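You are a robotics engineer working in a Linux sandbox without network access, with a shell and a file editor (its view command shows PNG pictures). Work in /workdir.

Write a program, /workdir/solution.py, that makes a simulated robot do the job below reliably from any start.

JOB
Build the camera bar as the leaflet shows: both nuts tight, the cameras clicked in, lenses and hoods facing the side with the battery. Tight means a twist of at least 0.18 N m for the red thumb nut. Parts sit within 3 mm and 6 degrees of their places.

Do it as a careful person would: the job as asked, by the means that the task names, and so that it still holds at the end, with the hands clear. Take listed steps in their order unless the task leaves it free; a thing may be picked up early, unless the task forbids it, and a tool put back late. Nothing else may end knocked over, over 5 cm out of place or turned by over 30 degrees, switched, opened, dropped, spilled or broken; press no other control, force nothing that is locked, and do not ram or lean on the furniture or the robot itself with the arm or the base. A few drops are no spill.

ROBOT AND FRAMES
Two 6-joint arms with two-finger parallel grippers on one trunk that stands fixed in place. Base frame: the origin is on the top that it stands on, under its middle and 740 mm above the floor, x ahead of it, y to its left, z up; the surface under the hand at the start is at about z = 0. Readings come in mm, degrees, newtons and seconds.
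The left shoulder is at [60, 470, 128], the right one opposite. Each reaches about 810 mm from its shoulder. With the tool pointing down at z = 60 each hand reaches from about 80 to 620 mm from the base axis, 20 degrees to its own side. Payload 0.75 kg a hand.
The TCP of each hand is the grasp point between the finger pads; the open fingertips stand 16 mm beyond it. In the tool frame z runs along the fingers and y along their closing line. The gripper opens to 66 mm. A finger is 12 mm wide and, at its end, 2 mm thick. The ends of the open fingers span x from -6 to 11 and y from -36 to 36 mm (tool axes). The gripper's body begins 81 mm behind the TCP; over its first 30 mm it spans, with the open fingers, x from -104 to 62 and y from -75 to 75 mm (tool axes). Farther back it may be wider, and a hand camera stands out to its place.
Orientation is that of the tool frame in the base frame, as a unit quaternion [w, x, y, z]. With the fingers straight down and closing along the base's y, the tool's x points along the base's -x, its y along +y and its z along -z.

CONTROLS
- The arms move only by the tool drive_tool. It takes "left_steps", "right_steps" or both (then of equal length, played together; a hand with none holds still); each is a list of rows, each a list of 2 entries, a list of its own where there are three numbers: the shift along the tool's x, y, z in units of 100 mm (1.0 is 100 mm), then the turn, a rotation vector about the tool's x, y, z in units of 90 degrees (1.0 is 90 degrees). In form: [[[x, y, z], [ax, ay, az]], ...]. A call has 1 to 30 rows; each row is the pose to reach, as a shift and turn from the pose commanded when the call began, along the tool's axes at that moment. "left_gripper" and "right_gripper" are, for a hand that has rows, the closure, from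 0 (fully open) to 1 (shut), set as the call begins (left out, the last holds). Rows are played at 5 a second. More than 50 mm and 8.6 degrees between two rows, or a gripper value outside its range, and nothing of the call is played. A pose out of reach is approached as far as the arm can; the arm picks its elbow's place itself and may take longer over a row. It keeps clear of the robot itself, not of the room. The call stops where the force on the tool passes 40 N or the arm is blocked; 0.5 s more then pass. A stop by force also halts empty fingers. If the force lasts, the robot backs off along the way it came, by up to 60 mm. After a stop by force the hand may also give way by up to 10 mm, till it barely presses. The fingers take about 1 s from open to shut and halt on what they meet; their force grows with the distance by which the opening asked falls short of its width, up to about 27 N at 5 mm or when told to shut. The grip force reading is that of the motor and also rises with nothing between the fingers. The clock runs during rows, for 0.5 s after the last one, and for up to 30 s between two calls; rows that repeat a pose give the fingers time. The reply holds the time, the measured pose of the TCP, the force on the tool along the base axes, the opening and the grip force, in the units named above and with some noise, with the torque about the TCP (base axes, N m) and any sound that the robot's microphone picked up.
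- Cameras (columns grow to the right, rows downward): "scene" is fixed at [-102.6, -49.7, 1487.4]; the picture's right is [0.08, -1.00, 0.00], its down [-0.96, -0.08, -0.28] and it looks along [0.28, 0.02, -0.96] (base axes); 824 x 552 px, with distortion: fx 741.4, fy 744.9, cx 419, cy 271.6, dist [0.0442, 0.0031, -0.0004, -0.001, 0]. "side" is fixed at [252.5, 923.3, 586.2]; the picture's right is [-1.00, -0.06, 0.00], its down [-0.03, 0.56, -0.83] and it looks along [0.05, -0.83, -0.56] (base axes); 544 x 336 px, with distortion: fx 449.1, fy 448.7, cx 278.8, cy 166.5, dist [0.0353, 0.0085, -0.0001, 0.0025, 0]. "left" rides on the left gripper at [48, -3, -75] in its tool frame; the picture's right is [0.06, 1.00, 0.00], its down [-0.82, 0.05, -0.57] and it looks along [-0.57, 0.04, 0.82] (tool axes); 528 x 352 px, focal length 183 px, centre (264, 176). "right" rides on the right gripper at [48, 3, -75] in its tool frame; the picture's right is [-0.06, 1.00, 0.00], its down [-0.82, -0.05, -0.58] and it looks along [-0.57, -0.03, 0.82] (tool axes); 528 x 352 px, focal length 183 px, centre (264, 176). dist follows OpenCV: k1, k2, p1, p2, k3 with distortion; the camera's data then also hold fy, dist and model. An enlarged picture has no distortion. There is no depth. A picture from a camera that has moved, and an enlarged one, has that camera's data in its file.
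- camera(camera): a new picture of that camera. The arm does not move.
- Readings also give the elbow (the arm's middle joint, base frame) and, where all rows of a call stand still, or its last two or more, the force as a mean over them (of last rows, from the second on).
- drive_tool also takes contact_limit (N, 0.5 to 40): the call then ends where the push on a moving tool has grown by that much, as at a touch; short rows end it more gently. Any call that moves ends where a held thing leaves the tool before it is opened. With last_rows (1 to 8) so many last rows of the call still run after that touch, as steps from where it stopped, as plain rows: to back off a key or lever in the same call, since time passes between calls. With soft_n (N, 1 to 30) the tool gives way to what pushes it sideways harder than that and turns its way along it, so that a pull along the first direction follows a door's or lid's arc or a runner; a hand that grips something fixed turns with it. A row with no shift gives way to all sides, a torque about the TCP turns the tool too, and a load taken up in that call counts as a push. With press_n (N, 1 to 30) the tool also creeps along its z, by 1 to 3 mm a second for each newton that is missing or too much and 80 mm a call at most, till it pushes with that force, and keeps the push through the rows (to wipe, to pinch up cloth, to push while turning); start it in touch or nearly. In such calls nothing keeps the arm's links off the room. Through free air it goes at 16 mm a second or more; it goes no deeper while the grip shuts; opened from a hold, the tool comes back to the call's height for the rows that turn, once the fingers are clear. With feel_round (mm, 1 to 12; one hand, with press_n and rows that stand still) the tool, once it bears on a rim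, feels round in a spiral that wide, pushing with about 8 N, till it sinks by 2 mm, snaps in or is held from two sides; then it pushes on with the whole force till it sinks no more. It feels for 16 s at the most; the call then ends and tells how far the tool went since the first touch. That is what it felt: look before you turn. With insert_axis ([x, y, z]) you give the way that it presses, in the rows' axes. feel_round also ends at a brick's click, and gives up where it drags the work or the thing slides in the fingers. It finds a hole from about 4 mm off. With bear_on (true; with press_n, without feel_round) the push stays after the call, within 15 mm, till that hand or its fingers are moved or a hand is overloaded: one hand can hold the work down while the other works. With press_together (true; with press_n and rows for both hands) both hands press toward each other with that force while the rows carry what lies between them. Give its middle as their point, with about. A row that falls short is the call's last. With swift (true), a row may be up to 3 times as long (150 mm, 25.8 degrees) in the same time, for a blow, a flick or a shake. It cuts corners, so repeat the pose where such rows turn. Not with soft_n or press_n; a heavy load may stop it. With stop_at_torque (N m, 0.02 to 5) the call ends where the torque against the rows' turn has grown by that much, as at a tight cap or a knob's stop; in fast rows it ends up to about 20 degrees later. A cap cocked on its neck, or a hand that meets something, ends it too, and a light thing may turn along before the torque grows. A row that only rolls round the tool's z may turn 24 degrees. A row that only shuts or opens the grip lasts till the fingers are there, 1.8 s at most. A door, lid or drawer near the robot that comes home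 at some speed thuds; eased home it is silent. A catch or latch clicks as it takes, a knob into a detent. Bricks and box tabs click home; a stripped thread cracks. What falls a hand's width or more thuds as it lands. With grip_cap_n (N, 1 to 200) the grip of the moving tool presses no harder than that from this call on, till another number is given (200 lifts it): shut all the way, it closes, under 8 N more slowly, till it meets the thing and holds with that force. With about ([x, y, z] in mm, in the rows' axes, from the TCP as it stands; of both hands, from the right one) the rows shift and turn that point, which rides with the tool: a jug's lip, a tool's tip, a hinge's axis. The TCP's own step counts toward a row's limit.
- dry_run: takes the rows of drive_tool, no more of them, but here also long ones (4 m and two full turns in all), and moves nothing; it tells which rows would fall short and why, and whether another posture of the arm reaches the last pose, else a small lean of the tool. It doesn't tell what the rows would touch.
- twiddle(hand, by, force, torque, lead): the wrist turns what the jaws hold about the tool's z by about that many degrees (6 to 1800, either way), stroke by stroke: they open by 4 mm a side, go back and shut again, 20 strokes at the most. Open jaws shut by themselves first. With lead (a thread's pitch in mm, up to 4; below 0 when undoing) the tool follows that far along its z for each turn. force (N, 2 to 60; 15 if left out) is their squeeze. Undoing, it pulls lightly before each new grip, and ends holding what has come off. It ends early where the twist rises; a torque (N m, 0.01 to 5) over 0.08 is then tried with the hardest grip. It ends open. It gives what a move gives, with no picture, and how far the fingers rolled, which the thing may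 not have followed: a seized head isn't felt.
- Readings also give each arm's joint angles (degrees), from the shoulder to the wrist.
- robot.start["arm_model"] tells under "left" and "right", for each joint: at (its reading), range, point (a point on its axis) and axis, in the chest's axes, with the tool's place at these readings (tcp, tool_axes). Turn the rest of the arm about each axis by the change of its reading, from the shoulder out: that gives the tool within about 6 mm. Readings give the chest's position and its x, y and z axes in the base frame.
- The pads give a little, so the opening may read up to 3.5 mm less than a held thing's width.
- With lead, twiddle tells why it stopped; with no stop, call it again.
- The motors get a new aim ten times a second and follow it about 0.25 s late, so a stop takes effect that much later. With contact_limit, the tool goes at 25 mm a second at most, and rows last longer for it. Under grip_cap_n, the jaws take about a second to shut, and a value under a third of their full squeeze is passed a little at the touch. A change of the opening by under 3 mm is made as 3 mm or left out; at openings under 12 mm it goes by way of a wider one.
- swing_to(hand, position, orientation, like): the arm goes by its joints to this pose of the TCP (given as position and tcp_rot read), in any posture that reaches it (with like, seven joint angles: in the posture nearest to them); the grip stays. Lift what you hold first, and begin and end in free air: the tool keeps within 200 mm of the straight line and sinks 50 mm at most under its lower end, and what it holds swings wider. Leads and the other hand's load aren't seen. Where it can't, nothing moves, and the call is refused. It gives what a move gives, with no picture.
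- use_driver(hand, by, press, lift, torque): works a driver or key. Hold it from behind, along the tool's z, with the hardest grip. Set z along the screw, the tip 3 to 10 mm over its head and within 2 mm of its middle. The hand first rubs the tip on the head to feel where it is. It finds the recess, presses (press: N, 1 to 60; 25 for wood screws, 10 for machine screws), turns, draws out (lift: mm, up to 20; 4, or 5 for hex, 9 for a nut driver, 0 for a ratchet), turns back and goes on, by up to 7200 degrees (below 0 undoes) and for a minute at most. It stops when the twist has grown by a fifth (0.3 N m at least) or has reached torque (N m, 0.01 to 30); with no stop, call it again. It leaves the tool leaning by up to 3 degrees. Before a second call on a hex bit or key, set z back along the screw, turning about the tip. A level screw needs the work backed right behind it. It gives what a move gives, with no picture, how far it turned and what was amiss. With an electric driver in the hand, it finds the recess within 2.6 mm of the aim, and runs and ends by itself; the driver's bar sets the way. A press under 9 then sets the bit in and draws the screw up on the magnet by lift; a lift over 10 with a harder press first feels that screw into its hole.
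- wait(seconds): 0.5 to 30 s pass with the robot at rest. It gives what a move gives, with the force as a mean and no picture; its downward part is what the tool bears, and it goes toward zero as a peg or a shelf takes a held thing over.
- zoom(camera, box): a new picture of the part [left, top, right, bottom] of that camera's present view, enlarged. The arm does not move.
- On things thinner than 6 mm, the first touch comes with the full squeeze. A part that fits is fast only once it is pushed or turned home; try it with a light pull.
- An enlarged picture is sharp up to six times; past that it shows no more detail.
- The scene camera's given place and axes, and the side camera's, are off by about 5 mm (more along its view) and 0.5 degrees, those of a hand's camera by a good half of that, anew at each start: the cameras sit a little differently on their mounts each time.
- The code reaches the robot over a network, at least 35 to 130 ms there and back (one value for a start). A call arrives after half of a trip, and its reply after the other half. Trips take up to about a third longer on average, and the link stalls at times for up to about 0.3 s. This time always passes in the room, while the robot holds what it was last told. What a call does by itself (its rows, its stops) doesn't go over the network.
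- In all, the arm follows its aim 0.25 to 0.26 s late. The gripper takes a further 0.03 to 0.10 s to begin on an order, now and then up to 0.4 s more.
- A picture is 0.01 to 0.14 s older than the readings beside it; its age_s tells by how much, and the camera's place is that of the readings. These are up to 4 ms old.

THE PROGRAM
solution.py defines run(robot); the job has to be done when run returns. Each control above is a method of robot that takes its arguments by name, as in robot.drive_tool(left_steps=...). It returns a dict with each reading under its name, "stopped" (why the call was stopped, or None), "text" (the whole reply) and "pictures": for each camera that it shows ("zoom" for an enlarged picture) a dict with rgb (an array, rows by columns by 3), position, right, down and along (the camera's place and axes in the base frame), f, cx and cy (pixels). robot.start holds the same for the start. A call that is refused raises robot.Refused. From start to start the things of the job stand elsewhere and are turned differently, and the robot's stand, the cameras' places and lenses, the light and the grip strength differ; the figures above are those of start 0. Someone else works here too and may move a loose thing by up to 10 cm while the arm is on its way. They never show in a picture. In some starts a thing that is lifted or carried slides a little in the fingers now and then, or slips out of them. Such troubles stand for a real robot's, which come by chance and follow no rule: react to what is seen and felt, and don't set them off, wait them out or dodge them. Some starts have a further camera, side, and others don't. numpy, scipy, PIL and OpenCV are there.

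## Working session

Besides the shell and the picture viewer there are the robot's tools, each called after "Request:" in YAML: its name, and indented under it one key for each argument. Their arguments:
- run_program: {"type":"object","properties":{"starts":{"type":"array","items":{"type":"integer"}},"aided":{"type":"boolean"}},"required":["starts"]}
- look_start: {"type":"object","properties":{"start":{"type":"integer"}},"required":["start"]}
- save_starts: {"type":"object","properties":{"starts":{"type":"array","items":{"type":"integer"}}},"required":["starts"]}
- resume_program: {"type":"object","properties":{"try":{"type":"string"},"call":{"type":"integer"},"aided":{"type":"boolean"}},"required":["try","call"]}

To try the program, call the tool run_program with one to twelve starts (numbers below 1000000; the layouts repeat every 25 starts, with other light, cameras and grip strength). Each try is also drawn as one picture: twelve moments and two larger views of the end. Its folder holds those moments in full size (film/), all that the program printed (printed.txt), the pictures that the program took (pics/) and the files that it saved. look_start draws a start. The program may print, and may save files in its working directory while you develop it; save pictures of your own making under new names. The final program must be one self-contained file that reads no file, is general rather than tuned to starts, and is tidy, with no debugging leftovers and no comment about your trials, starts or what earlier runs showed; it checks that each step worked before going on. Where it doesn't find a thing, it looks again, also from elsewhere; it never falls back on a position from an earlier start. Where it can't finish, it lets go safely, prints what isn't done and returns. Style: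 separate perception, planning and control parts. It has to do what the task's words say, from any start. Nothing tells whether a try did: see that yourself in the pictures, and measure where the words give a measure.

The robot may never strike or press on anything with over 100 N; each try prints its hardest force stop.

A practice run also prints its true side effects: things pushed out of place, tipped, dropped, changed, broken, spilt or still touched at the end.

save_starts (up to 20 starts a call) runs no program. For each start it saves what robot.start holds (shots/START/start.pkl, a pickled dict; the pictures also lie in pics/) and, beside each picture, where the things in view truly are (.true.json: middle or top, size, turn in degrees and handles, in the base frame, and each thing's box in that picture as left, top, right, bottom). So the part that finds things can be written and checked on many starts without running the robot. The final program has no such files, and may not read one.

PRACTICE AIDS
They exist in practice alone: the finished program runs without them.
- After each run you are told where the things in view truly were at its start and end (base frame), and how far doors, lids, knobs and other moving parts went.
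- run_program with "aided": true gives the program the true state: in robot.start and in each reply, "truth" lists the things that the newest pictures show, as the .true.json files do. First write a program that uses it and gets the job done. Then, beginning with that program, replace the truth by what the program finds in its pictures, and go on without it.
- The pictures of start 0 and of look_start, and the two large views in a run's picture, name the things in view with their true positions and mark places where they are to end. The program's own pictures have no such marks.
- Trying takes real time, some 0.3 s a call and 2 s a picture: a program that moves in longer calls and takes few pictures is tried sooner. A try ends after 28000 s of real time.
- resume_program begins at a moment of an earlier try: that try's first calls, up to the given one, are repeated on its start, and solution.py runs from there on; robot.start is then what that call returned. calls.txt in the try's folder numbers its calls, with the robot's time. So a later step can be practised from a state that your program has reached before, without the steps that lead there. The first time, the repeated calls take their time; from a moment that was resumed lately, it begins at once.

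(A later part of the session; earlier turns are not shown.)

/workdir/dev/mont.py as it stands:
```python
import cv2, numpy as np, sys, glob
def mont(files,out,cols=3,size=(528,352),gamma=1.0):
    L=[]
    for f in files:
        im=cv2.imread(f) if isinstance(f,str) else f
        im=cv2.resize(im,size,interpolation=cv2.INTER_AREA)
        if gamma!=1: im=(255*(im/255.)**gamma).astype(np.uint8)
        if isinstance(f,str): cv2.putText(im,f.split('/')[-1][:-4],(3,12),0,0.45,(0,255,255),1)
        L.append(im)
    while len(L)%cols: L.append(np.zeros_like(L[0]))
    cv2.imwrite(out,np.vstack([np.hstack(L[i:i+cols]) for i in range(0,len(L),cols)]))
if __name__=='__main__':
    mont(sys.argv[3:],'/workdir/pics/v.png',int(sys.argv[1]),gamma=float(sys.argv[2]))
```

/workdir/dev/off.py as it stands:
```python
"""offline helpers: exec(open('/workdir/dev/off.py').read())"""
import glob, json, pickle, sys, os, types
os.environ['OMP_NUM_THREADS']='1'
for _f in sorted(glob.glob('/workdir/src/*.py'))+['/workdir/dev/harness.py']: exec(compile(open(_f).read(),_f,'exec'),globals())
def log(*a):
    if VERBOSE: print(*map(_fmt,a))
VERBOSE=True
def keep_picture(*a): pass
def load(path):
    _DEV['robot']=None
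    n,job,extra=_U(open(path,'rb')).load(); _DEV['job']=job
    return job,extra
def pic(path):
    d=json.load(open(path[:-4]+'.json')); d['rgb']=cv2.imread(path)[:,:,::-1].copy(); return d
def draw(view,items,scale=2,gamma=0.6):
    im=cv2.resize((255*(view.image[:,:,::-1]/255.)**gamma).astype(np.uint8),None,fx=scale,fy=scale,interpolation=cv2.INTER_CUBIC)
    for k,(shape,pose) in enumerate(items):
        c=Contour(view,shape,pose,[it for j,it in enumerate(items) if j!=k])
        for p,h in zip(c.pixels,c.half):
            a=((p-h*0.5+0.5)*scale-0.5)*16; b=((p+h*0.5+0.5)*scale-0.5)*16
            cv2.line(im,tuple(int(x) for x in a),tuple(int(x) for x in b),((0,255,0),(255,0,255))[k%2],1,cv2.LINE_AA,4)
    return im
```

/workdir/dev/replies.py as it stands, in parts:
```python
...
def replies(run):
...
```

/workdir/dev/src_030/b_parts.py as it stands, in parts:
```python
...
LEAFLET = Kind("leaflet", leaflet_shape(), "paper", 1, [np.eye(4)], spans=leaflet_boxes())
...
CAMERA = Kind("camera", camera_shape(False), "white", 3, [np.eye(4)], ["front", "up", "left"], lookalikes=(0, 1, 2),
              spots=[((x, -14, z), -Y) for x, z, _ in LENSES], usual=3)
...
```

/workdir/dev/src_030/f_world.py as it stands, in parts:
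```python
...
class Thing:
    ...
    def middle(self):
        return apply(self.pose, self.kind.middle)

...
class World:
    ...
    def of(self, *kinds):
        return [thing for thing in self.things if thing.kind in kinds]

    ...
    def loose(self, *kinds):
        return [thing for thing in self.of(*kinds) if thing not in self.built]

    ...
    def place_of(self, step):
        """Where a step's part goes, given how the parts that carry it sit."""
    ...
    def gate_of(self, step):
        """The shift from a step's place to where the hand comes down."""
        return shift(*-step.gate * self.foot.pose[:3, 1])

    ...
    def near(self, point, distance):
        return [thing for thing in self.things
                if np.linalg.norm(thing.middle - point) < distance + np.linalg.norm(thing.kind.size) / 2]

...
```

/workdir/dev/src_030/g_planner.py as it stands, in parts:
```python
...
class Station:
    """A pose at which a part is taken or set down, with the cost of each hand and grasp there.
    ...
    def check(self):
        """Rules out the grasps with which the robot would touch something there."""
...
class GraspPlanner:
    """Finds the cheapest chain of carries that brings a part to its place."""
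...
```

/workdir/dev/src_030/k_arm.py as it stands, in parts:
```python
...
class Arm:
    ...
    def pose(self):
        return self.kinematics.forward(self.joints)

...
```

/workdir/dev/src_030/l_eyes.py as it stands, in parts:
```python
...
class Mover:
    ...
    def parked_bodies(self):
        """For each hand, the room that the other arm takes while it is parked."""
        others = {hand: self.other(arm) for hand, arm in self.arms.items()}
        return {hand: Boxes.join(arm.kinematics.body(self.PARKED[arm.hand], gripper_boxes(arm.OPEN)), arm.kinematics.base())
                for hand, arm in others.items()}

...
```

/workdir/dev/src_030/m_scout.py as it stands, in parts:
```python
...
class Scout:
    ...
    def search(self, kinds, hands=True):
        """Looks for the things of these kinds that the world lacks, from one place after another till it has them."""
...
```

View /workdir/pics/v.png

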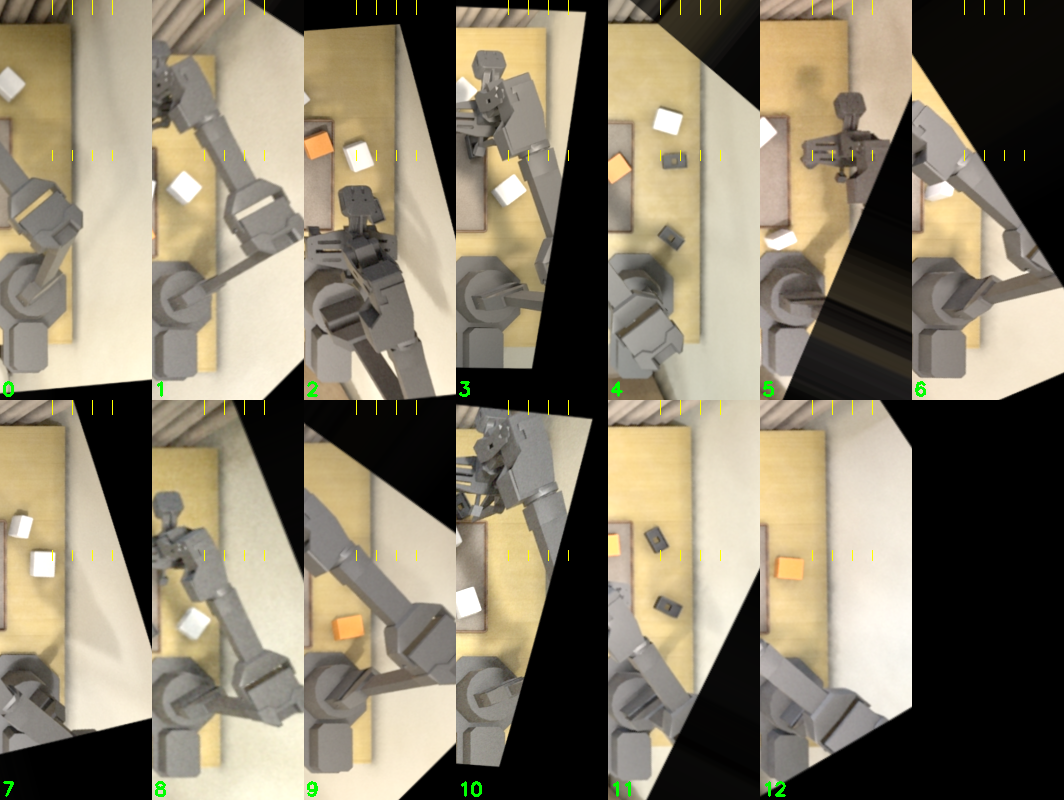

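```bash
cd /workdir && export OMP_NUM_THREADS=1; echo "--- 2"; grep -v "neighbour\|  foot \|spots" runs/031_start2/log.txt | tail -n +24 | cut -c1-120 | grep -v "travel" ; tail -4 runs/031_start2/log.txt | cut -c1-100;  echo "--- 4"; grep -v "neighbour\|  foot \|spots\|travel\|settle\|refine\|found" runs/031_start4/log.txt | tail -n +3 | cut -c1-130 | tail -42; ls runs/031_start2/pics | sort -n | tail -4;  ls runs/031_start4/pics | sort -n | tail -4
```

```text
--- 2
  77 calibration [True, True] 0.82 0.82 (0.14 0.01) [0.42 0.16 -0.11 -1.33 -0.43 3.88 -0.44 1.27 4.52 -0.49 -0.15 -0.05 
  86   leaflet 0.82 [519.53 -42.1 2.59]
  86   found tray 1.00 [363.39 -341.45 7.03] [-0 0 1]
  86   found tray 1.00 [360.55 262.66 6.91] [0 -0 1]
  86   found rail 0.95 [462.67 263.47 14.5] [0 0 1]
  86   found hood 1.11 [339.91 -348.43 17.49] [-0 -0 1]
  86   found hood 1.09 [432.72 -441.76 17.48] [0 -0 1]
  86   found hood 1.06 [259.52 -358.63 17.49] [0 -0 1]
  86   found battery 1.07 [273.3 294.9 36] [0 -0 1]
  86   found recorder 0.93 [312.27 174.9 17.98] [-0 0 1]
  86   found nut 1.13 [169.45 302.69 7.5] [-0 0 1]
  86   found nut 1.08 [390.7 223.57 11.5] [-0 0 1]
  86   found cradle 1.00 [269.21 -583.93 10] [0 -0 1]
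  86   found cradle 0.95 [220.79 -48.28 10.02] [0 -0 1]
  86   found camera 1.11 [552.6 -383.52 14] [-0 1 -0]
  86   found camera 1.10 [404.74 -543.67 14.01] [-0 1 -0]
  86   found upright 1.00 [391.24 298.32 67] [0 0 1]
  86   found upright 0.97 [391.28 363.43 67] [-0 -0 1]
  86   found camera 0.89 [108.78 -28.85 14.01] [-0 1 -0]
  87   travel right [40 -30 35 0 30 0] 2
  97   travel left [-8 -5 35 0 30 0] 2
  99   travel left [-8 -5 35 0 30 0] 2
 101   travel right [22 -16 91 -4 108 77] 3
--- 4
 153   plan upright [353.67 326.08 67] left cost 0.6 last tilt 14/14 end [356 -68 14] w 20
 161   inspect upright 0.00 0.00 [0 0 0 0 0 0]
 161   askew 0.00 0.00 [0 0 0 0 0 0]
 161 MISHAP the upright is not where it was
 176   review build 0.85 [-0.01 0.01 -0.02 -0 -0 -0.02]
 176   review battery 1.06
 176   review upright 0.96
 176   review hood 1.08
 176   review cradle 1.06
 176   review camera 1.09
 176   review nut 0.93
 176   review camera 1.09
 176   review camera 1.03
 176   review cradle 1.07
 176   review cradle 1.05
 176   review recorder 0.98
 176   review hood 1.07
 176   review rail 1.03
 176   review nut 1.10
 176   review hood 1.08
 176 == checkpoint upright sim 230 s, real 262 s, cpu 35 s
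 176   plan upright [353.67 326.08 67] left cost 0.6 last tilt 14/14 end [356 -68 14] w 20
 176   plan upright [351.06 391.07 67] left cost 0.6 last tilt 14/14 end [356 -68 14] w 20
 184   inspect upright 0.00 0.00 [0 0 0 0 0 0]
 184   askew 0.00 0.00 [0 0 0 0 0 0]
 184 MISHAP the upright is not where it was
 200   review build 0.85 [0 -0 -0 0 -0 0]
 200   review battery 1.06
 200   review hood 1.08
 200   review cradle 1.06
 200   review camera 1.09
 200   review nut 0.94
 200   review camera 1.09
 200   review camera 1.04
 200   review cradle 1.04
 200   review cradle 1.05
 200   review recorder 0.98
 200   review upright 0.99
 200   review hood 1.07
 200   review rail 1.03
 200   review nut 1.08
 200   review hood 1.08
117_zoom.json
117_zoom.png
127_right.json
127_right.png
243_zoom.json
243_zoom.png
251_right.json
251_right.png
```

```bash
cd /workdir && export OMP_NUM_THREADS=1; grep -n "calibration\|checkpoint" runs/031_start4/log.txt | cut -c1-420; sed -n '/checkpoint upright/,/MISHAP/p' runs/031_start4/log.txt | head -12 | cut -c1-200;  grep -A1 '^15[4-9] \|^160 ' runs/031_start4/replies.txt | grep -o '^1[0-9]* [a-z_]*.*\|left_position[^|]*\|left_joint angles[^|]*' | cut -c1-120; python3 dev/mont.py 3 1 runs/031_start4/dbg/0161_see.jpg runs/031_start4/pics/251_right.png runs/031_start2/pics/127_right.png
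```

```text
43:  82 calibration [True, True] 0.87 0.87 (0.40 0.03) [0.17 -0.27 -0.4 -0.8 -0.11 2.72 -0.44 -3.38 3.53 -0.22 -0.01 0.03 -0.93 2.17 0.89 0.06 0.4 0 -1.32 0.4 -0.07 3.8 -0.12 -3.64 4.24 0.75 -0.85 -0.02 0.12 -0.02 0.14 -2.21 0.45 0.25 -0.39 -0.01 2.34 -0.18 0.82 0.38 0.32 -0.06 -5.88 10.34 -0.08]
72: 108 == checkpoint upright sim 166 s, real 186 s, cpu 26 s
100: 131 == checkpoint upright sim 188 s, real 213 s, cpu 29 s
128: 153 == checkpoint upright sim 206 s, real 237 s, cpu 32 s
156: 176 == checkpoint upright sim 230 s, real 262 s, cpu 35 s
 108 == checkpoint upright sim 166 s, real 186 s, cpu 26 s
 108   plan upright [351.05 391.03 67] left cost 0.6 last tilt 14/15 end [356 -68 14] w 20
 108   plan upright [353.54 326.81 67] left cost 0.6 last tilt 14/15 end [356 -68 14] w 20
 108   travel right [8 -5 35 0 30 0] 2
 110   travel right [8 -5 35 0 30 0] 2
 112   travel left [-14 -10 113 -15 73 77] 2
 116   inspect upright 0.00 0.00 [0 0 0 0 0 0]
 116   askew 0.00 0.00 [0 0 0 0 0 0]
 116 MISHAP the upright is not where it was
 131 == checkpoint upright sim 188 s, real 213 s, cpu 29 s
 131   plan upright [351.05 391.03 67] left cost 0.6 last tilt 14/14 end [356 -68 14] w 20
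 131   plan upright [353.67 326.09 67] left cost 0.6 last tilt 14/14 end [356 -68 14] w 20
154 drive_tool {} 
left_position: [-47.2, 288.6, 773.2] 
left_joint angles: [175.3, -23.8, 0.0, 58.5, -103.8, 62.5, -12.2] 
155 drive_tool {} 
left_position: [-47.0, 288.6, 773.2] 
left_joint angles: [175.3, -23.8, 0.0, 58.5, -103.8, 62.5, -12.2] 
156 drive_tool {} 
left_position: [-46.8, 288.7, 773.2] 
left_joint angles: [175.3, -23.9, 0.0, 58.5, -103.8, 62.5, -12.2] 
157 drive_tool {} 
left_position: [-46.7, 288.5, 773.3] 
left_joint angles: [175.3, -23.9, 0.0, 58.5, -103.8, 62.5, -12.2] 
158 drive_tool {'left_gripper': 0.5606060606060606} 
left_position: [-120.9, 264.5, 663.0] 
left_joint angles: [175.2, -25.1, 0.0, 76.1, -94.4, 72.4, -4.6] 
159 drive_tool {'left_gripper': 0.5606060606060606} 
left_position: [233.0, 147.5, 468.4] 
left_joint angles: [59.5, -19.7, 0.0, 77.5, 4.4, 70.1, 16.6] 
160 camera {'camera': 'left'} 
```

View /workdir/pics/v.png

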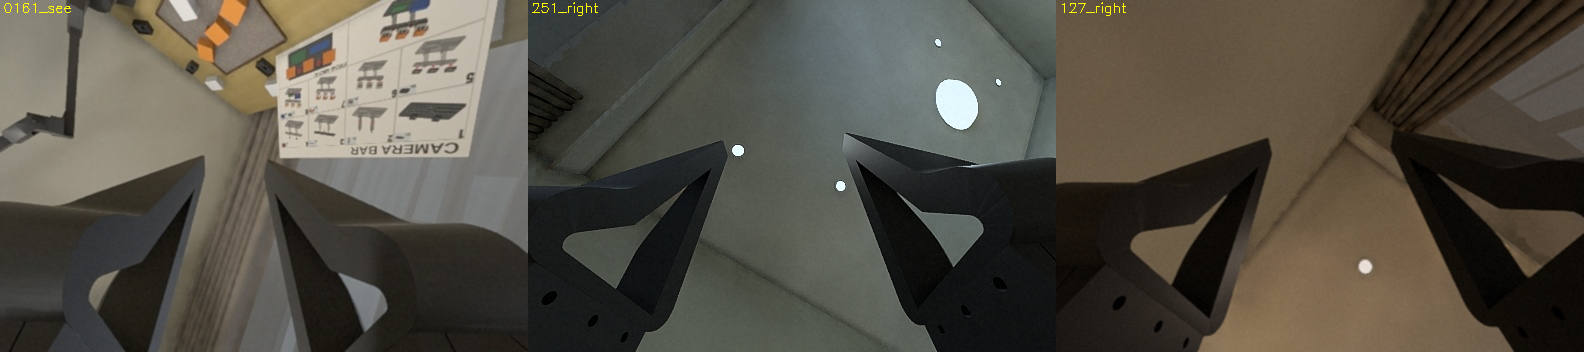

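```bash
cd /workdir && F='neighbour|  foot |spots|travel|settle|refine|found|review|  red '; echo "--- 5"; grep -v -E "$F" runs/031_start5/log.txt | awk '/checkpoint nut/{p=1} /checkpoint cradle/{p=0} p' | cut -c1-120 | grep -v "turned 2[345]" | head -120
```

```text
--- 5
 193 == checkpoint nut sim 293 s, real 323 s, cpu 39 s
 193   plan nut [323.49 239.64 11.51] left cost 0.1 last tilt 4/4 end [365 4 126] w 25.5
 193   plan nut [443.17 -131.75 7.5] right cost 0.1 last tilt 4/4 end [365 4 126] w 25.5
 197   inspect nut 0.65 54.02 [-0.36 0.08 0.84 -0.12 -0.1 0.38]
 197   askew 0.69 50.21 [0.33 -0.81 1.52 -4.14 -2.85 1.37]
 197   plan nut [323.12 239.73 12.34] left cost 0.1 last tilt 4/4 end [365 4 126] w 25.5
 200   inspect nut 0.57 53.72 [0.23 0.4 0.76 0.03 -0.11 0.81]
 200   askew 0.60 54.45 [0.74 0.44 2.25 -1.37 -2.24 2.15]
 204   grip 23.20 25.50 [-1.11 0.57 0.69 0.23 0.41 0.06]
 207   held 0.74 47.65 [0.61 -0.47 -0.26 -0.18 1.89 -0.01]
 208 == checkpoint over nut sim 325 s, real 354 s, cpu 45 s
 210   held 0.75 50.32 [0.28 -0.1 -0.76 0.16 -0.69 -0.36]
 210   build 0.79 222.82 [-1.52 0.61 0.13 0.37 0.47 0.01]
 210   line up 1.43 0.54
 215   landed [0 0] [-1.21 0.86 -4.33] [8.4 -14.1 3.7]
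 218   held 0.79 43.76 [0.19 0.01 0.21 0.15 1.65 -0.32]
 218 MISHAP the nut is not where the hand should have it
 234 == checkpoint nut sim 346 s, real 388 s, cpu 47 s
 234   plan nut [410.17 410.54 804.62] left cost 0.0 last tilt -/4 end [363 3 127] w 25.5
 234   plan nut [410.17 410.54 804.62] left cost 0.0 last tilt -/4 end [363 3 127] w 25.5
 235 == checkpoint over nut sim 355 s, real 397 s, cpu 48 s
 237   held 0.71 48.25 [-0.17 0.19 0.3 0.01 0.36 -0.28]
 237   build 0.70 264.94 [-0.08 0.59 -0.83 -0.06 0.39 0]
 237   line up 3.13 0.62
 240   held 0.68 48.95 [0.36 -0.2 -0.45 0.28 0.33 -0.2]
 240   build 0.78 267.25 [-0.11 -0.1 0.16 -0.04 -0.01 -0.01]
 240   line up 0.83 0.60
 244   landed [0 0] [0.79 -0.79 1.5] [6.6 -10.5 6.2]
 245   landed [0 0] [1.1 -1.44 1.33] [-2.1 4.6 8]
 249   landed [0 0.4] [-0.28 0.04 -4.95] [10.3 -11.7 3.1]
 252   held 0.73 44.66 [-0.21 0.13 -0.13 -0.22 -1.02 -0.03]
 252   build 0.74 240.90 [-0.68 0.5 0.56 0.17 0.78 -0.78]
 252   down [-2.65 0.14 7.64 0.61 -0.31 0.01] [6.9 -10.8 5.1]
 256   build 0.74 304.65 [0.32 0.16 0.09 -0.1 0.04 0.07]
 256   seat 0.64 47.81 [-0.01 2.67 8.74 0.5 -0.81 0.06]
 256   stroke left 14
 259   build 0.70 311.89 [-0.2 -0.24 0.14 -0 0.09 -0.1]
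 272   turned 22.00 [2.02 6.21 -1.91 0.42 1.83 -129.04] None
 324     ! drive_tool stopped in row 5 (left hand): the torque grew by the amount asked; the commanded pose is now the m
 324   turned 22.90 [-0.2 0.58 -2.76 -0.4 0.25 -23.51] stopped in row 5 (left hand): the torque grew by the amount asked
 331 MISHAP the fingers did not shut on the nut
 347 == checkpoint nut sim 586 s, real 649 s, cpu 52 s
 347   stroke right 14
 350   build 0.77 298.55 [-0.18 -0.09 -0.72 0.12 0.36 0]
 357   turned 22.90 [-2.66 2.7 -2.33 -0.45 0.03 -129.6] None
 365     ! drive_tool stopped in row 4 (right hand): the torque grew by the amount asked; the commanded pose is now the 
 372 MISHAP the fingers did not shut on the nut
 388 == checkpoint nut sim 649 s, real 710 s, cpu 54 s
 388   stroke left 14
 391   build 0.66 324.26 [0.85 -0.06 -0.02 -0.14 0.01 0.17]
 426     ! drive_tool stopped in row 5 (left hand): the torque grew by the amount asked; the commanded pose is now the m
 433 MISHAP the fingers did not shut on the nut
 449 == checkpoint nut sim 766 s, real 828 s, cpu 57 s
 449   stroke left 14
 452   build 0.69 332.84 [-0.26 1.07 -0.71 0.2 0.53 -0.36]
 471     ! drive_tool stopped in row 16 (left hand): the torque grew by the amount asked; the commanded pose is now the 
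 490     ! drive_tool stopped in row 3 (left hand): the held thing left the tool; the commanded pose is now the measured
 492   twists [0 0.05 0.11 0.07 0.01 -0.04 -0.18 -0.2 -0.05 -0.04 0.06 0.23 0.01 0.01 -0]
 499 MISHAP the fingers did not shut on the nut
 515 == checkpoint nut sim 873 s, real 935 s, cpu 59 s
 515   stroke left 14
 518   build 0.64 322.01 [-0.2 0.04 0.1 -0.04 0.37 0.41]
 524     ! drive_tool stopped in row 3 (left hand): the torque grew by the amount asked; the commanded pose is now the m
 534   twists [0 0.26 0.32 0.37]
 536 == checkpoint nut sim 910 s, real 967 s, cpu 60 s
 536   plan nut [443.17 -131.75 7.5] right cost 0.0 last tilt 0/0 end [358 -106 126] w 25.5
 541   inspect nut 0.70 51.38 [-1.09 0.14 0.06 -0.05 -0.03 2.23]
 541   plan nut [442.08 -131.6 7.56] right cost 0.2 last tilt 0/0 end [358 -106 126] w 25.5
 544   inspect nut 0.71 51.75 [0.21 0.15 0.19 -0.07 -0.08 2.52]
 546   grip 23.20 25.50 [0.71 0.28 -0.18 -0.12 -0.08 0.28]
 549   held 0.69 42.63 [-1.31 -0.69 1.34 0.14 -0.8 -0.22]
 550 == checkpoint over nut sim 939 s, real 993 s, cpu 64 s
 552   held 0.70 44.40 [0.56 -0.09 -0.18 0.14 1.8 0.09]
 552   build 0.81 319.71 [-0.32 -0.77 -0.21 -0.22 0.17 0.04]
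 552   line up 1.39 1.92
 557   landed [0 0] [-0.38 0.81 -4.63] [6.7 7.2 1.5]
 560   held 0.75 40.24 [0.32 -0.09 -0.35 0.47 0.45 -0.17]
 560   build 0.80 323.54 [-0.14 -0.18 0.16 0.06 -0.01 0.02]
 560   down [-0.89 0.48 5.68 -0.59 0.42 0.18] [0.7 -0.7 12.1]
 564   build 0.81 308.61 [-0.18 0.17 0.12 0.05 -0 0.05]
 564   seat 0.67 46.71 [-1.7 0.8 7.69 0.06 0.61 2.88]
 564   stroke right 33
 568   build 0.75 368.08 [0.41 -0 -0.11 0.07 -0.16 0.04]
 616   turned 22.90 [-0.48 0.49 -0.67 0.08 0.21 40.3] None
 623     ! drive_tool stopped in row 8 (right hand): the torque grew by the amount asked; the commanded pose is now the 
 623   turned 22.90 [-0.45 1.07 0.38 0.08 0.04 94.71] stopped in row 8 (right hand): the torque grew by the amount asked
 644   twists [0 0.24 0.3 0.27 0.31 0.31 0.29 0.31 0.23 0.21 0.06 0.07 0.07 0.19 0.26]
 652     ! drive_tool stopped in row 4 (right hand): the torque grew by the amount asked; the commanded pose is now the 
 652   turned 22.90 [-0.5 0.24 4.72 0.49 -0.39 -8.71] stopped in row 4 (right hand): the torque grew by the amount asked
 661   twists [0 0.35 0.42]
```

```bash
cd /workdir && awk '$1>=216 && $1<=218' runs/031_start5/log.txt | cut -c1-100;  awk '$1>=257 && $1<=331' runs/031_start5/log.txt | grep -v "refine\|travel" | cut -c1-90 | head -60; python3 - <<'E'
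import re,numpy as np
L=open('runs/031_start5/replies.txt').read().split('\n')
for a,b in zip(L[::2],L[1::2]):
    if 'left_position' in b and 316<int(a.split()[0])<332:
        g=lambda k: np.array(eval(re.search(k+r': (\[[^\]]*\]|[-\d.]+)',b).group(1)))
        print(a[:40].ljust(40), g('left_position'), g('left_joint angles')[[0,1,3,4,5,6]], g('left_wrist_force'), g('left_ft_torque'), g('left_width'))
E
```

```text
 218   held 0.79 43.76 [0.19 0.01 0.21 0.15 1.65 -0.32]
 218    red 0.74
 218 MISHAP the nut is not where the hand should have it
 259   build 0.70 311.89 [-0.2 -0.24 0.14 -0 0.09 -0.1]
 260    settle [0.33 0.1 2.44 -0.07 -0.54 0.33]
 261    settle [-0.46 -0.53 1.78 -0.11 -0.18 -0.09]
 264   turned 24.40 [-1.26 -0.27 -0.26 -0.51 0.49 -130.07] None
 266    settle [-0.18 1.1 1.76 -0.3 -0.55 -0.1]
 267    settle [0.05 -0.37 2.71 -0.85 -0.43 -0.09]
 268    settle [0.24 1.19 1.27 -0.33 -0.34 0.01]
 272   turned 22.00 [2.02 6.21 -1.91 0.42 1.83 -129.04] None
 274    settle [0.41 -4.51 -0.06 -1.09 -0.58 -0.4]
 275    settle [-0.43 3.05 0.46 0.33 -0.17 0.11]
 276    settle [0.39 -0.59 2.59 -0.67 -0.54 -0.09]
 280   turned 23.50 [-1.21 -0.19 -0.46 -0.02 0.16 -130.19] None
 282    settle [1.41 1.62 -1.46 0.21 0.11 0.71]
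 283    settle [0.35 0.74 2.42 -0.47 -0.2 0.01]
 284    settle [0.34 0.96 0.33 0.14 -0.02 -0.33]
 288   turned 24.10 [-0.74 1.08 3.92 -0.24 0.03 -130.28] None
 290    settle [0 0.8 -4.97 0.23 0.13 0.07]
 291    settle [0.26 0.07 0.35 -0.16 -0.09 0]
 294   turned 24.40 [-1.2 -0.82 1.62 -0.28 0.14 -130.04] None
 296    settle [-0.58 3 3.02 -0.11 -0.08 -0.03]
 297    settle [-0.59 0.06 0.51 -0.11 0.32 -0.17]
 300   turned 24.60 [-1.52 -0.58 -2.87 0.1 0.43 -129.7] None
 302    settle [-1.11 2.99 1.8 0.62 0.59 -0.01]
 303    settle [-0.33 0.65 -0.81 0.33 -0.02 -0.16]
 306   turned 24.90 [-1.41 -1.25 3.24 -0.42 0.25 -129.93] None
 308    settle [-0.77 2.22 1.9 0.2 -0.12 0.1]
 309    settle [-0.66 0.57 0.41 0.2 0.16 -0.19]
 312   turned 24.60 [-1.82 0.02 0.53 -0.24 -0.24 -129.95] None
 314    settle [0.02 -0.44 -2.25 0.53 0.21 -0.11]
 315    settle [-0.02 0.41 -0.28 0.13 0.07 0.03]
 318   turned 23.80 [-1.64 -1.33 4.74 -0.2 -0.38 -130.29] None
 320    settle [-0.74 0.74 -5.61 0.37 0.02 -0]
 321    settle [-0.2 0.15 0.79 0.05 -0.14 0.08]
 324     ! drive_tool stopped in row 5 (left hand): the torque grew by the amount asked; t
 324   turned 22.90 [-0.2 0.58 -2.76 -0.4 0.25 -23.51] stopped in row 5 (left hand): the t
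 326    settle [0.25 0.18 -12.08 1.83 0.1 -7.28]
 327    settle [0.63 0.08 -15.37 1.19 0.87 -0.66]
 328    settle [-0.09 -0.24 -12.21 1.19 0.64 -0.71]
 331 MISHAP the fingers did not shut on the nut
317 drive_tool {'left_gripper': 1.0}     [361.2   6.2 151.6] [56.9 43.8 37.   0.4 97.5 63.2] [0.7 0.  1.1] [0.07 0.07 0.02] 24.1
318 drive_tool {'stop_at_torque': 0.12}  [359.2   5.3 153.3] [ 54.4  43.5  37.6   8.   97.2 -68.6] [-10.   11.3   0. ] [-0.11  0.    0.07] 23.8
319 drive_tool {'left_gripper': 0.454545 [361.9   6.8 153.6] [ 54.   43.5  37.5   8.   97.2 -68.8] [-7.4  9.4 -2.9] [-0.09  0.    0.  ] 35.7
320 drive_tool {}                        [361.4   6.3 152.3] [56.8 44.2 36.2  0.6 98.1 63.1] [-8.2 11.2 -3.9] [-0.19 -0.07 -0.02] 35.7
321 drive_tool {}                        [360.8   6.9 145.9] [56.8 44.  37.8  0.6 97.  63.1] [  9.4 -12.9   2.6] [0.14 0.14 0.  ] 35.7
322 drive_tool {}                        [360.5   7.1 143.8] [56.8 43.8 38.5  0.5 96.6 63.1] [ 7.  -8.7  3.8] [ 0.09  0.14 -0.02] 35.7
323 drive_tool {'left_gripper': 1.0}     [360.4   7.3 144. ] [56.7 43.8 38.5  0.7 96.6 63.1] [ 2.1 -3.6 -1. ] [-0.05 -0.12  0.03] 22.9
324 drive_tool {'stop_at_torque': 0.12}  [360.2   7.5 144.1] [56.3 41.5 42.6  1.8 93.1 39.5] [ 6.2 -9.2  9.9] [ 0.33  0.17 -0.08] 22.9
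325 drive_tool {'left_gripper': 0.454545 [359.6   6.  144.1] [56.4 41.5 42.7  1.9 92.8 39.8] [  5.6 -10.1   6.5] [ 0.25  0.1  -0.02] 35.7
326 drive_tool {}                        [360.3   7.5 159.4] [55.6 39.  44.5  4.  91.3  9.7] [-1.   0.3 -4.1] [-0.19 -0.1   0.04] 36.0
327 drive_tool {}                        [359.9   7.5 162.6] [55.8 39.1 43.6  3.5 92.1  3.2] [-4.7  6.6 -1.7] [-0.07  0.01  0.02] 36.0
328 drive_tool {}                        [360.6   7.8 159.5] [55.6 39.2 44.1  3.7 91.7  3.1] [-2.4  3.3 -0.7] [-0.04 -0.09  0.04] 36.0
329 drive_tool {}                        [361.3   7.9 161.6] [55.6 39.2 43.7  3.5 91.9  3. ] [-1.   1.8  0.7] [ 0.11  0.04 -0.01] 36.0
330 drive_tool {}                        [361.5   7.5 163. ] [55.6 39.  43.8  3.5 91.7  3.3] [ 5.4 -8.4  1.7] [ 0.06  0.01 -0.02] 36.0
331 drive_tool {'left_gripper': 1.0}     [361.4   8.  169.9] [55.6 38.8 42.8  3.5 92.5  3.3] [-1.1  1.7 -2.6] [-0.19 -0.12  0.01] 0.0
```

```bash
cd /workdir && F='neighbour|  foot |spots|travel|settle|refine|found|review [a-z]* [01]\.[5-9]|review [a-z]* 1\.|  red '; echo "--- 6"; grep -v -E "$F" runs/031_start6/log.txt | grep -B5 -A3 -m3 "MISHAP" | cut -c1-110; echo ......;  grep -v -E "$F" runs/031_start6/log.txt | grep -B9 -A9 "held thing left" | grep -v MISHAP | cut -c1-130; grep "found\|review camera" runs/031_start6/log.txt | tail -8; tail -4 runs/031_start6/log.txt | cut -c1-100; ls runs/031_start6/dbg | grep lost
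```

```text
--- 6
 411   plan cradle [442.97 -387.25 14.01] right cost 3.1 relay tilt 0/0 end [150 -80 0] w 34.8
 416   inspect cradle 0.80 239.78 [0.61 -0.18 0.72 -0.07 -0.62 -0.2]
 416   plan cradle [88.23 -179 10.72] right cost 3.1 relay tilt 0/0 end [130 -80 0] w 34.8
 419   inspect cradle 0.10 238.96 [-2.47 0.44 -0.26 -0.01 -0.07 -0.57]
 419   askew 0.10 235.89 [-1.95 -0.06 -0.03 -3.82 -4.62 -1.22]
 419 MISHAP the cradle is not where it was
 430 == checkpoint cradle sim 883 s, real 920 s, cpu 60 s
 430   plan cradle [67.89 -280.17 10.37] right cost 3.3 relay tilt 10/10 end [130 -80 0] w 34.8
 430   plan cradle [442.97 -387.25 14.01] right cost 3.0 relay tilt 0/0 end [130 -80 0] w 34.8
--
 621   grip 51.20 52.00 [1.14 -2.56 -0.79 -0.8 -0.48 0.27]
 624   held 0.78 103.94 [-0.54 -0.25 0.47 0.12 0.27 0.05]
 626 == checkpoint over camera sim 1226 s, real 1272 s, cpu 102 s
 628   held 0.84 91.56 [0.11 -0.14 0.04 0.23 0.14 0.16]
 628   build 0.31 486.99 [0.03 0.67 1.09 -0.03 -0.03 -0.08]
 628 MISHAP the foot is not where it was
 640 == checkpoint camera sim 1237 s, real 1292 s, cpu 104 s
 640   plan camera [416.2 418.19 800.61] left cost 4.5 last tilt -/45 end [197 104 137] w 52
 640   plan camera [416.2 418.19 800.61] left cost 4.5 last tilt -/45 end [197 104 137] w 52
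 641 == checkpoint over camera sim 1245 s, real 1300 s, cpu 104 s
 643   held 0.81 78.30 [8.56 0.12 -3.75 -1.03 -7.66 0.63]
 643   build 0.36 489.14 [0.35 0.13 0.03 0.31 -0.1 -0.03]
 643 MISHAP the foot is not where it was
 655 == checkpoint camera sim 1256 s, real 1320 s, cpu 106 s
 655   plan camera [423.86 414.85 787.71] left cost 9.8 relay tilt -/37 end [117 124 14] w 52
 655   plan camera [423.86 414.85 787.71] left cost 9.8 relay tilt -/37 end [117 124 14] w 52
......
 697   plan camera [330.64 -462.2 31] right cost 13.2 relay tilt 44/44 end [99 -200 14] w 52
 697   plan camera [370.98 -113.36 14.02] None
 701   inspect camera 0.79 93.43 [1.15 1.18 1.42 -0.06 -0.05 1.18]
 701   plan camera [331.82 -461.06 32.42] right cost 13.4 relay tilt 45/44 end [99 -200 14] w 52
 704   inspect camera 0.76 92.94 [0.2 -0.08 1.17 0.05 -0.14 0.42]
 706   grip 51.00 52.00 [-0.23 0.24 -0.17 -0.11 0.05 -0.04]
 709   held 0.85 93.09 [0.91 -0.54 -1.06 0.92 -0.62 0.46]
 712   shown 0.85 [-0.26 0.83 2.7 0.4 -0.06 0.4]
 712   plan camera [298.19 -0.13 420.18] right cost 4.7 relay tilt -/44 end [150 -80 0] w 52
 713     ! drive_tool stopped in row 16 (right hand): the held thing left the tool; the commanded pose is now the measured one []
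 726 == checkpoint camera sim 1402 s, real 1516 s, cpu 149 s
 726   plan camera [370.98 -113.36 14.02] None
 726   plan camera [146.51 -103.6 14.01] right cost 6.2 last tilt 45/44 end [301 69 137] w 52
 730   inspect camera 0.81 91.04 [0.21 -0.54 1.34 0.23 -0.18 0.15]
 730   plan camera [146.78 -104.19 15.19] right cost 6.4 last tilt 45/44 end [301 69 137] w 52
 733   inspect camera 0.82 92.91 [0.06 0.18 1.05 0.04 -0.06 -0.02]
 737   grip 51.00 52.00 [0.17 -2.4 -1.74 -0.15 -0.03 -0.09]
 738     ! drive_tool stopped in row 9 (right hand): the held thing left the tool; the commanded pose is now the measured one []
 752 == checkpoint camera sim 1438 s, real 1553 s, cpu 154 s
 752   plan camera [370.98 -113.36 14.02] None
 752   plan camera [148.96 -103.36 14.01] right cost 7.1 relay tilt 38/52 end [150 -80 0] w 52
 755   inspect camera 0.84 88.33 [0.26 -0.71 1.27 0.28 -0.31 -0.15]
 755   plan camera [149.16 -104.01 15.05] right cost 7.2 relay tilt 38/52 end [150 -80 0] w 52
 758   inspect camera 0.83 87.24 [-0.29 -0.14 0.97 0.04 -0.11 0.13]
 760   grip 51.00 52.00 [-0.11 0.12 1.05 0.16 0.07 -0.21]
 763   held 0.82 102.15 [-0.7 -0.76 0.53 0.01 0.1 0.12]
 766   held 0.85 103.65 [0.09 0.04 0.08 -0.06 0.15 0.01]
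 752   review camera 0.94
 752   found camera 1.07 [148.96 -103.36 14.01] [-0 1 0]
 823   review camera 0.92
 832   review camera 0.92
 841   review camera 0.94
 850   review camera 0.92
 859   review camera 0.94
 868   review camera 0.92
 868 == checkpoint camera sim 1550 s, real 1722 s, cpu 173 s
 868   plan camera [370.98 -113.36 14.02] None
 868 MISHAP no camera can be taken
 868 NOT DONE no try has worked
0628_lost.jpg
0643_lost.jpg
```

```bash
cd /workdir && export OMP_NUM_THREADS=1 && cat > /tmp/t.py <<'E'
exec(open('/workdir/dev/off.py').read())
job,_=load('/workdir/runs/031_start6/state/868.pkl')
w=job.world; step=w.next_step; thing=w.loose(CAMERA)[0]
print(thing.pose.round(2), thing.votes, len(w.shunned), w.of(LEAFLET)[0].pose[:3,3])
print([(t.kind.name,t.middle.round()) for t in w.near(thing.middle,120)])
planner=GraspPlanner(w,thing,job.mover.parked_bodies())
goal=Station(planner,w.place_of(step)@step.entry,step.depth+10,34,step.lean,2.0,w.gate_of(step)); print('goal',np.isfinite(goal.costs).sum(axis=(1,2))); goal.check(); print('goal',np.isfinite(goal.costs).sum(axis=(1,2)), w.place_of(step)[:3,3])
st=Station(planner,thing.pose); print('start',np.isfinite(st.costs).sum(axis=(1,2))); st.check(); print('start',np.isfinite(st.costs).sum(axis=(1,2)))
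E
python3 /tmp/t.py; python3 dev/mont.py 2 1 runs/031_start6/dbg/0628_lost.jpg runs/031_start6/dbg/0643_lost.jpg
```

```text
[[  -0.02   -0.      1.    339.99]
 [   1.      0.      0.02 -113.85]
 [  -0.      1.      0.     14.02]
 [   0.      0.      0.      1.  ]] [ 0. -1.  0. -1.] 6 [519.77  26.98   5.09]
[('foot', array([289.,  35.,  20.])), ('leaflet', array([616.,  28., 135.])), ('tray', array([ 365., -290.,    7.])), ('rail', array([302.,  69., 125.])), ('hood', array([ 362., -215.,   18.])), ('camera', array([ 371., -113.,   14.])), ('upright', array([354.,  51.,  77.]))]
goal [72 24]
goal [60 24] [405.03  34.5  137.01]
start [ 0 94]
start [0 0]
```

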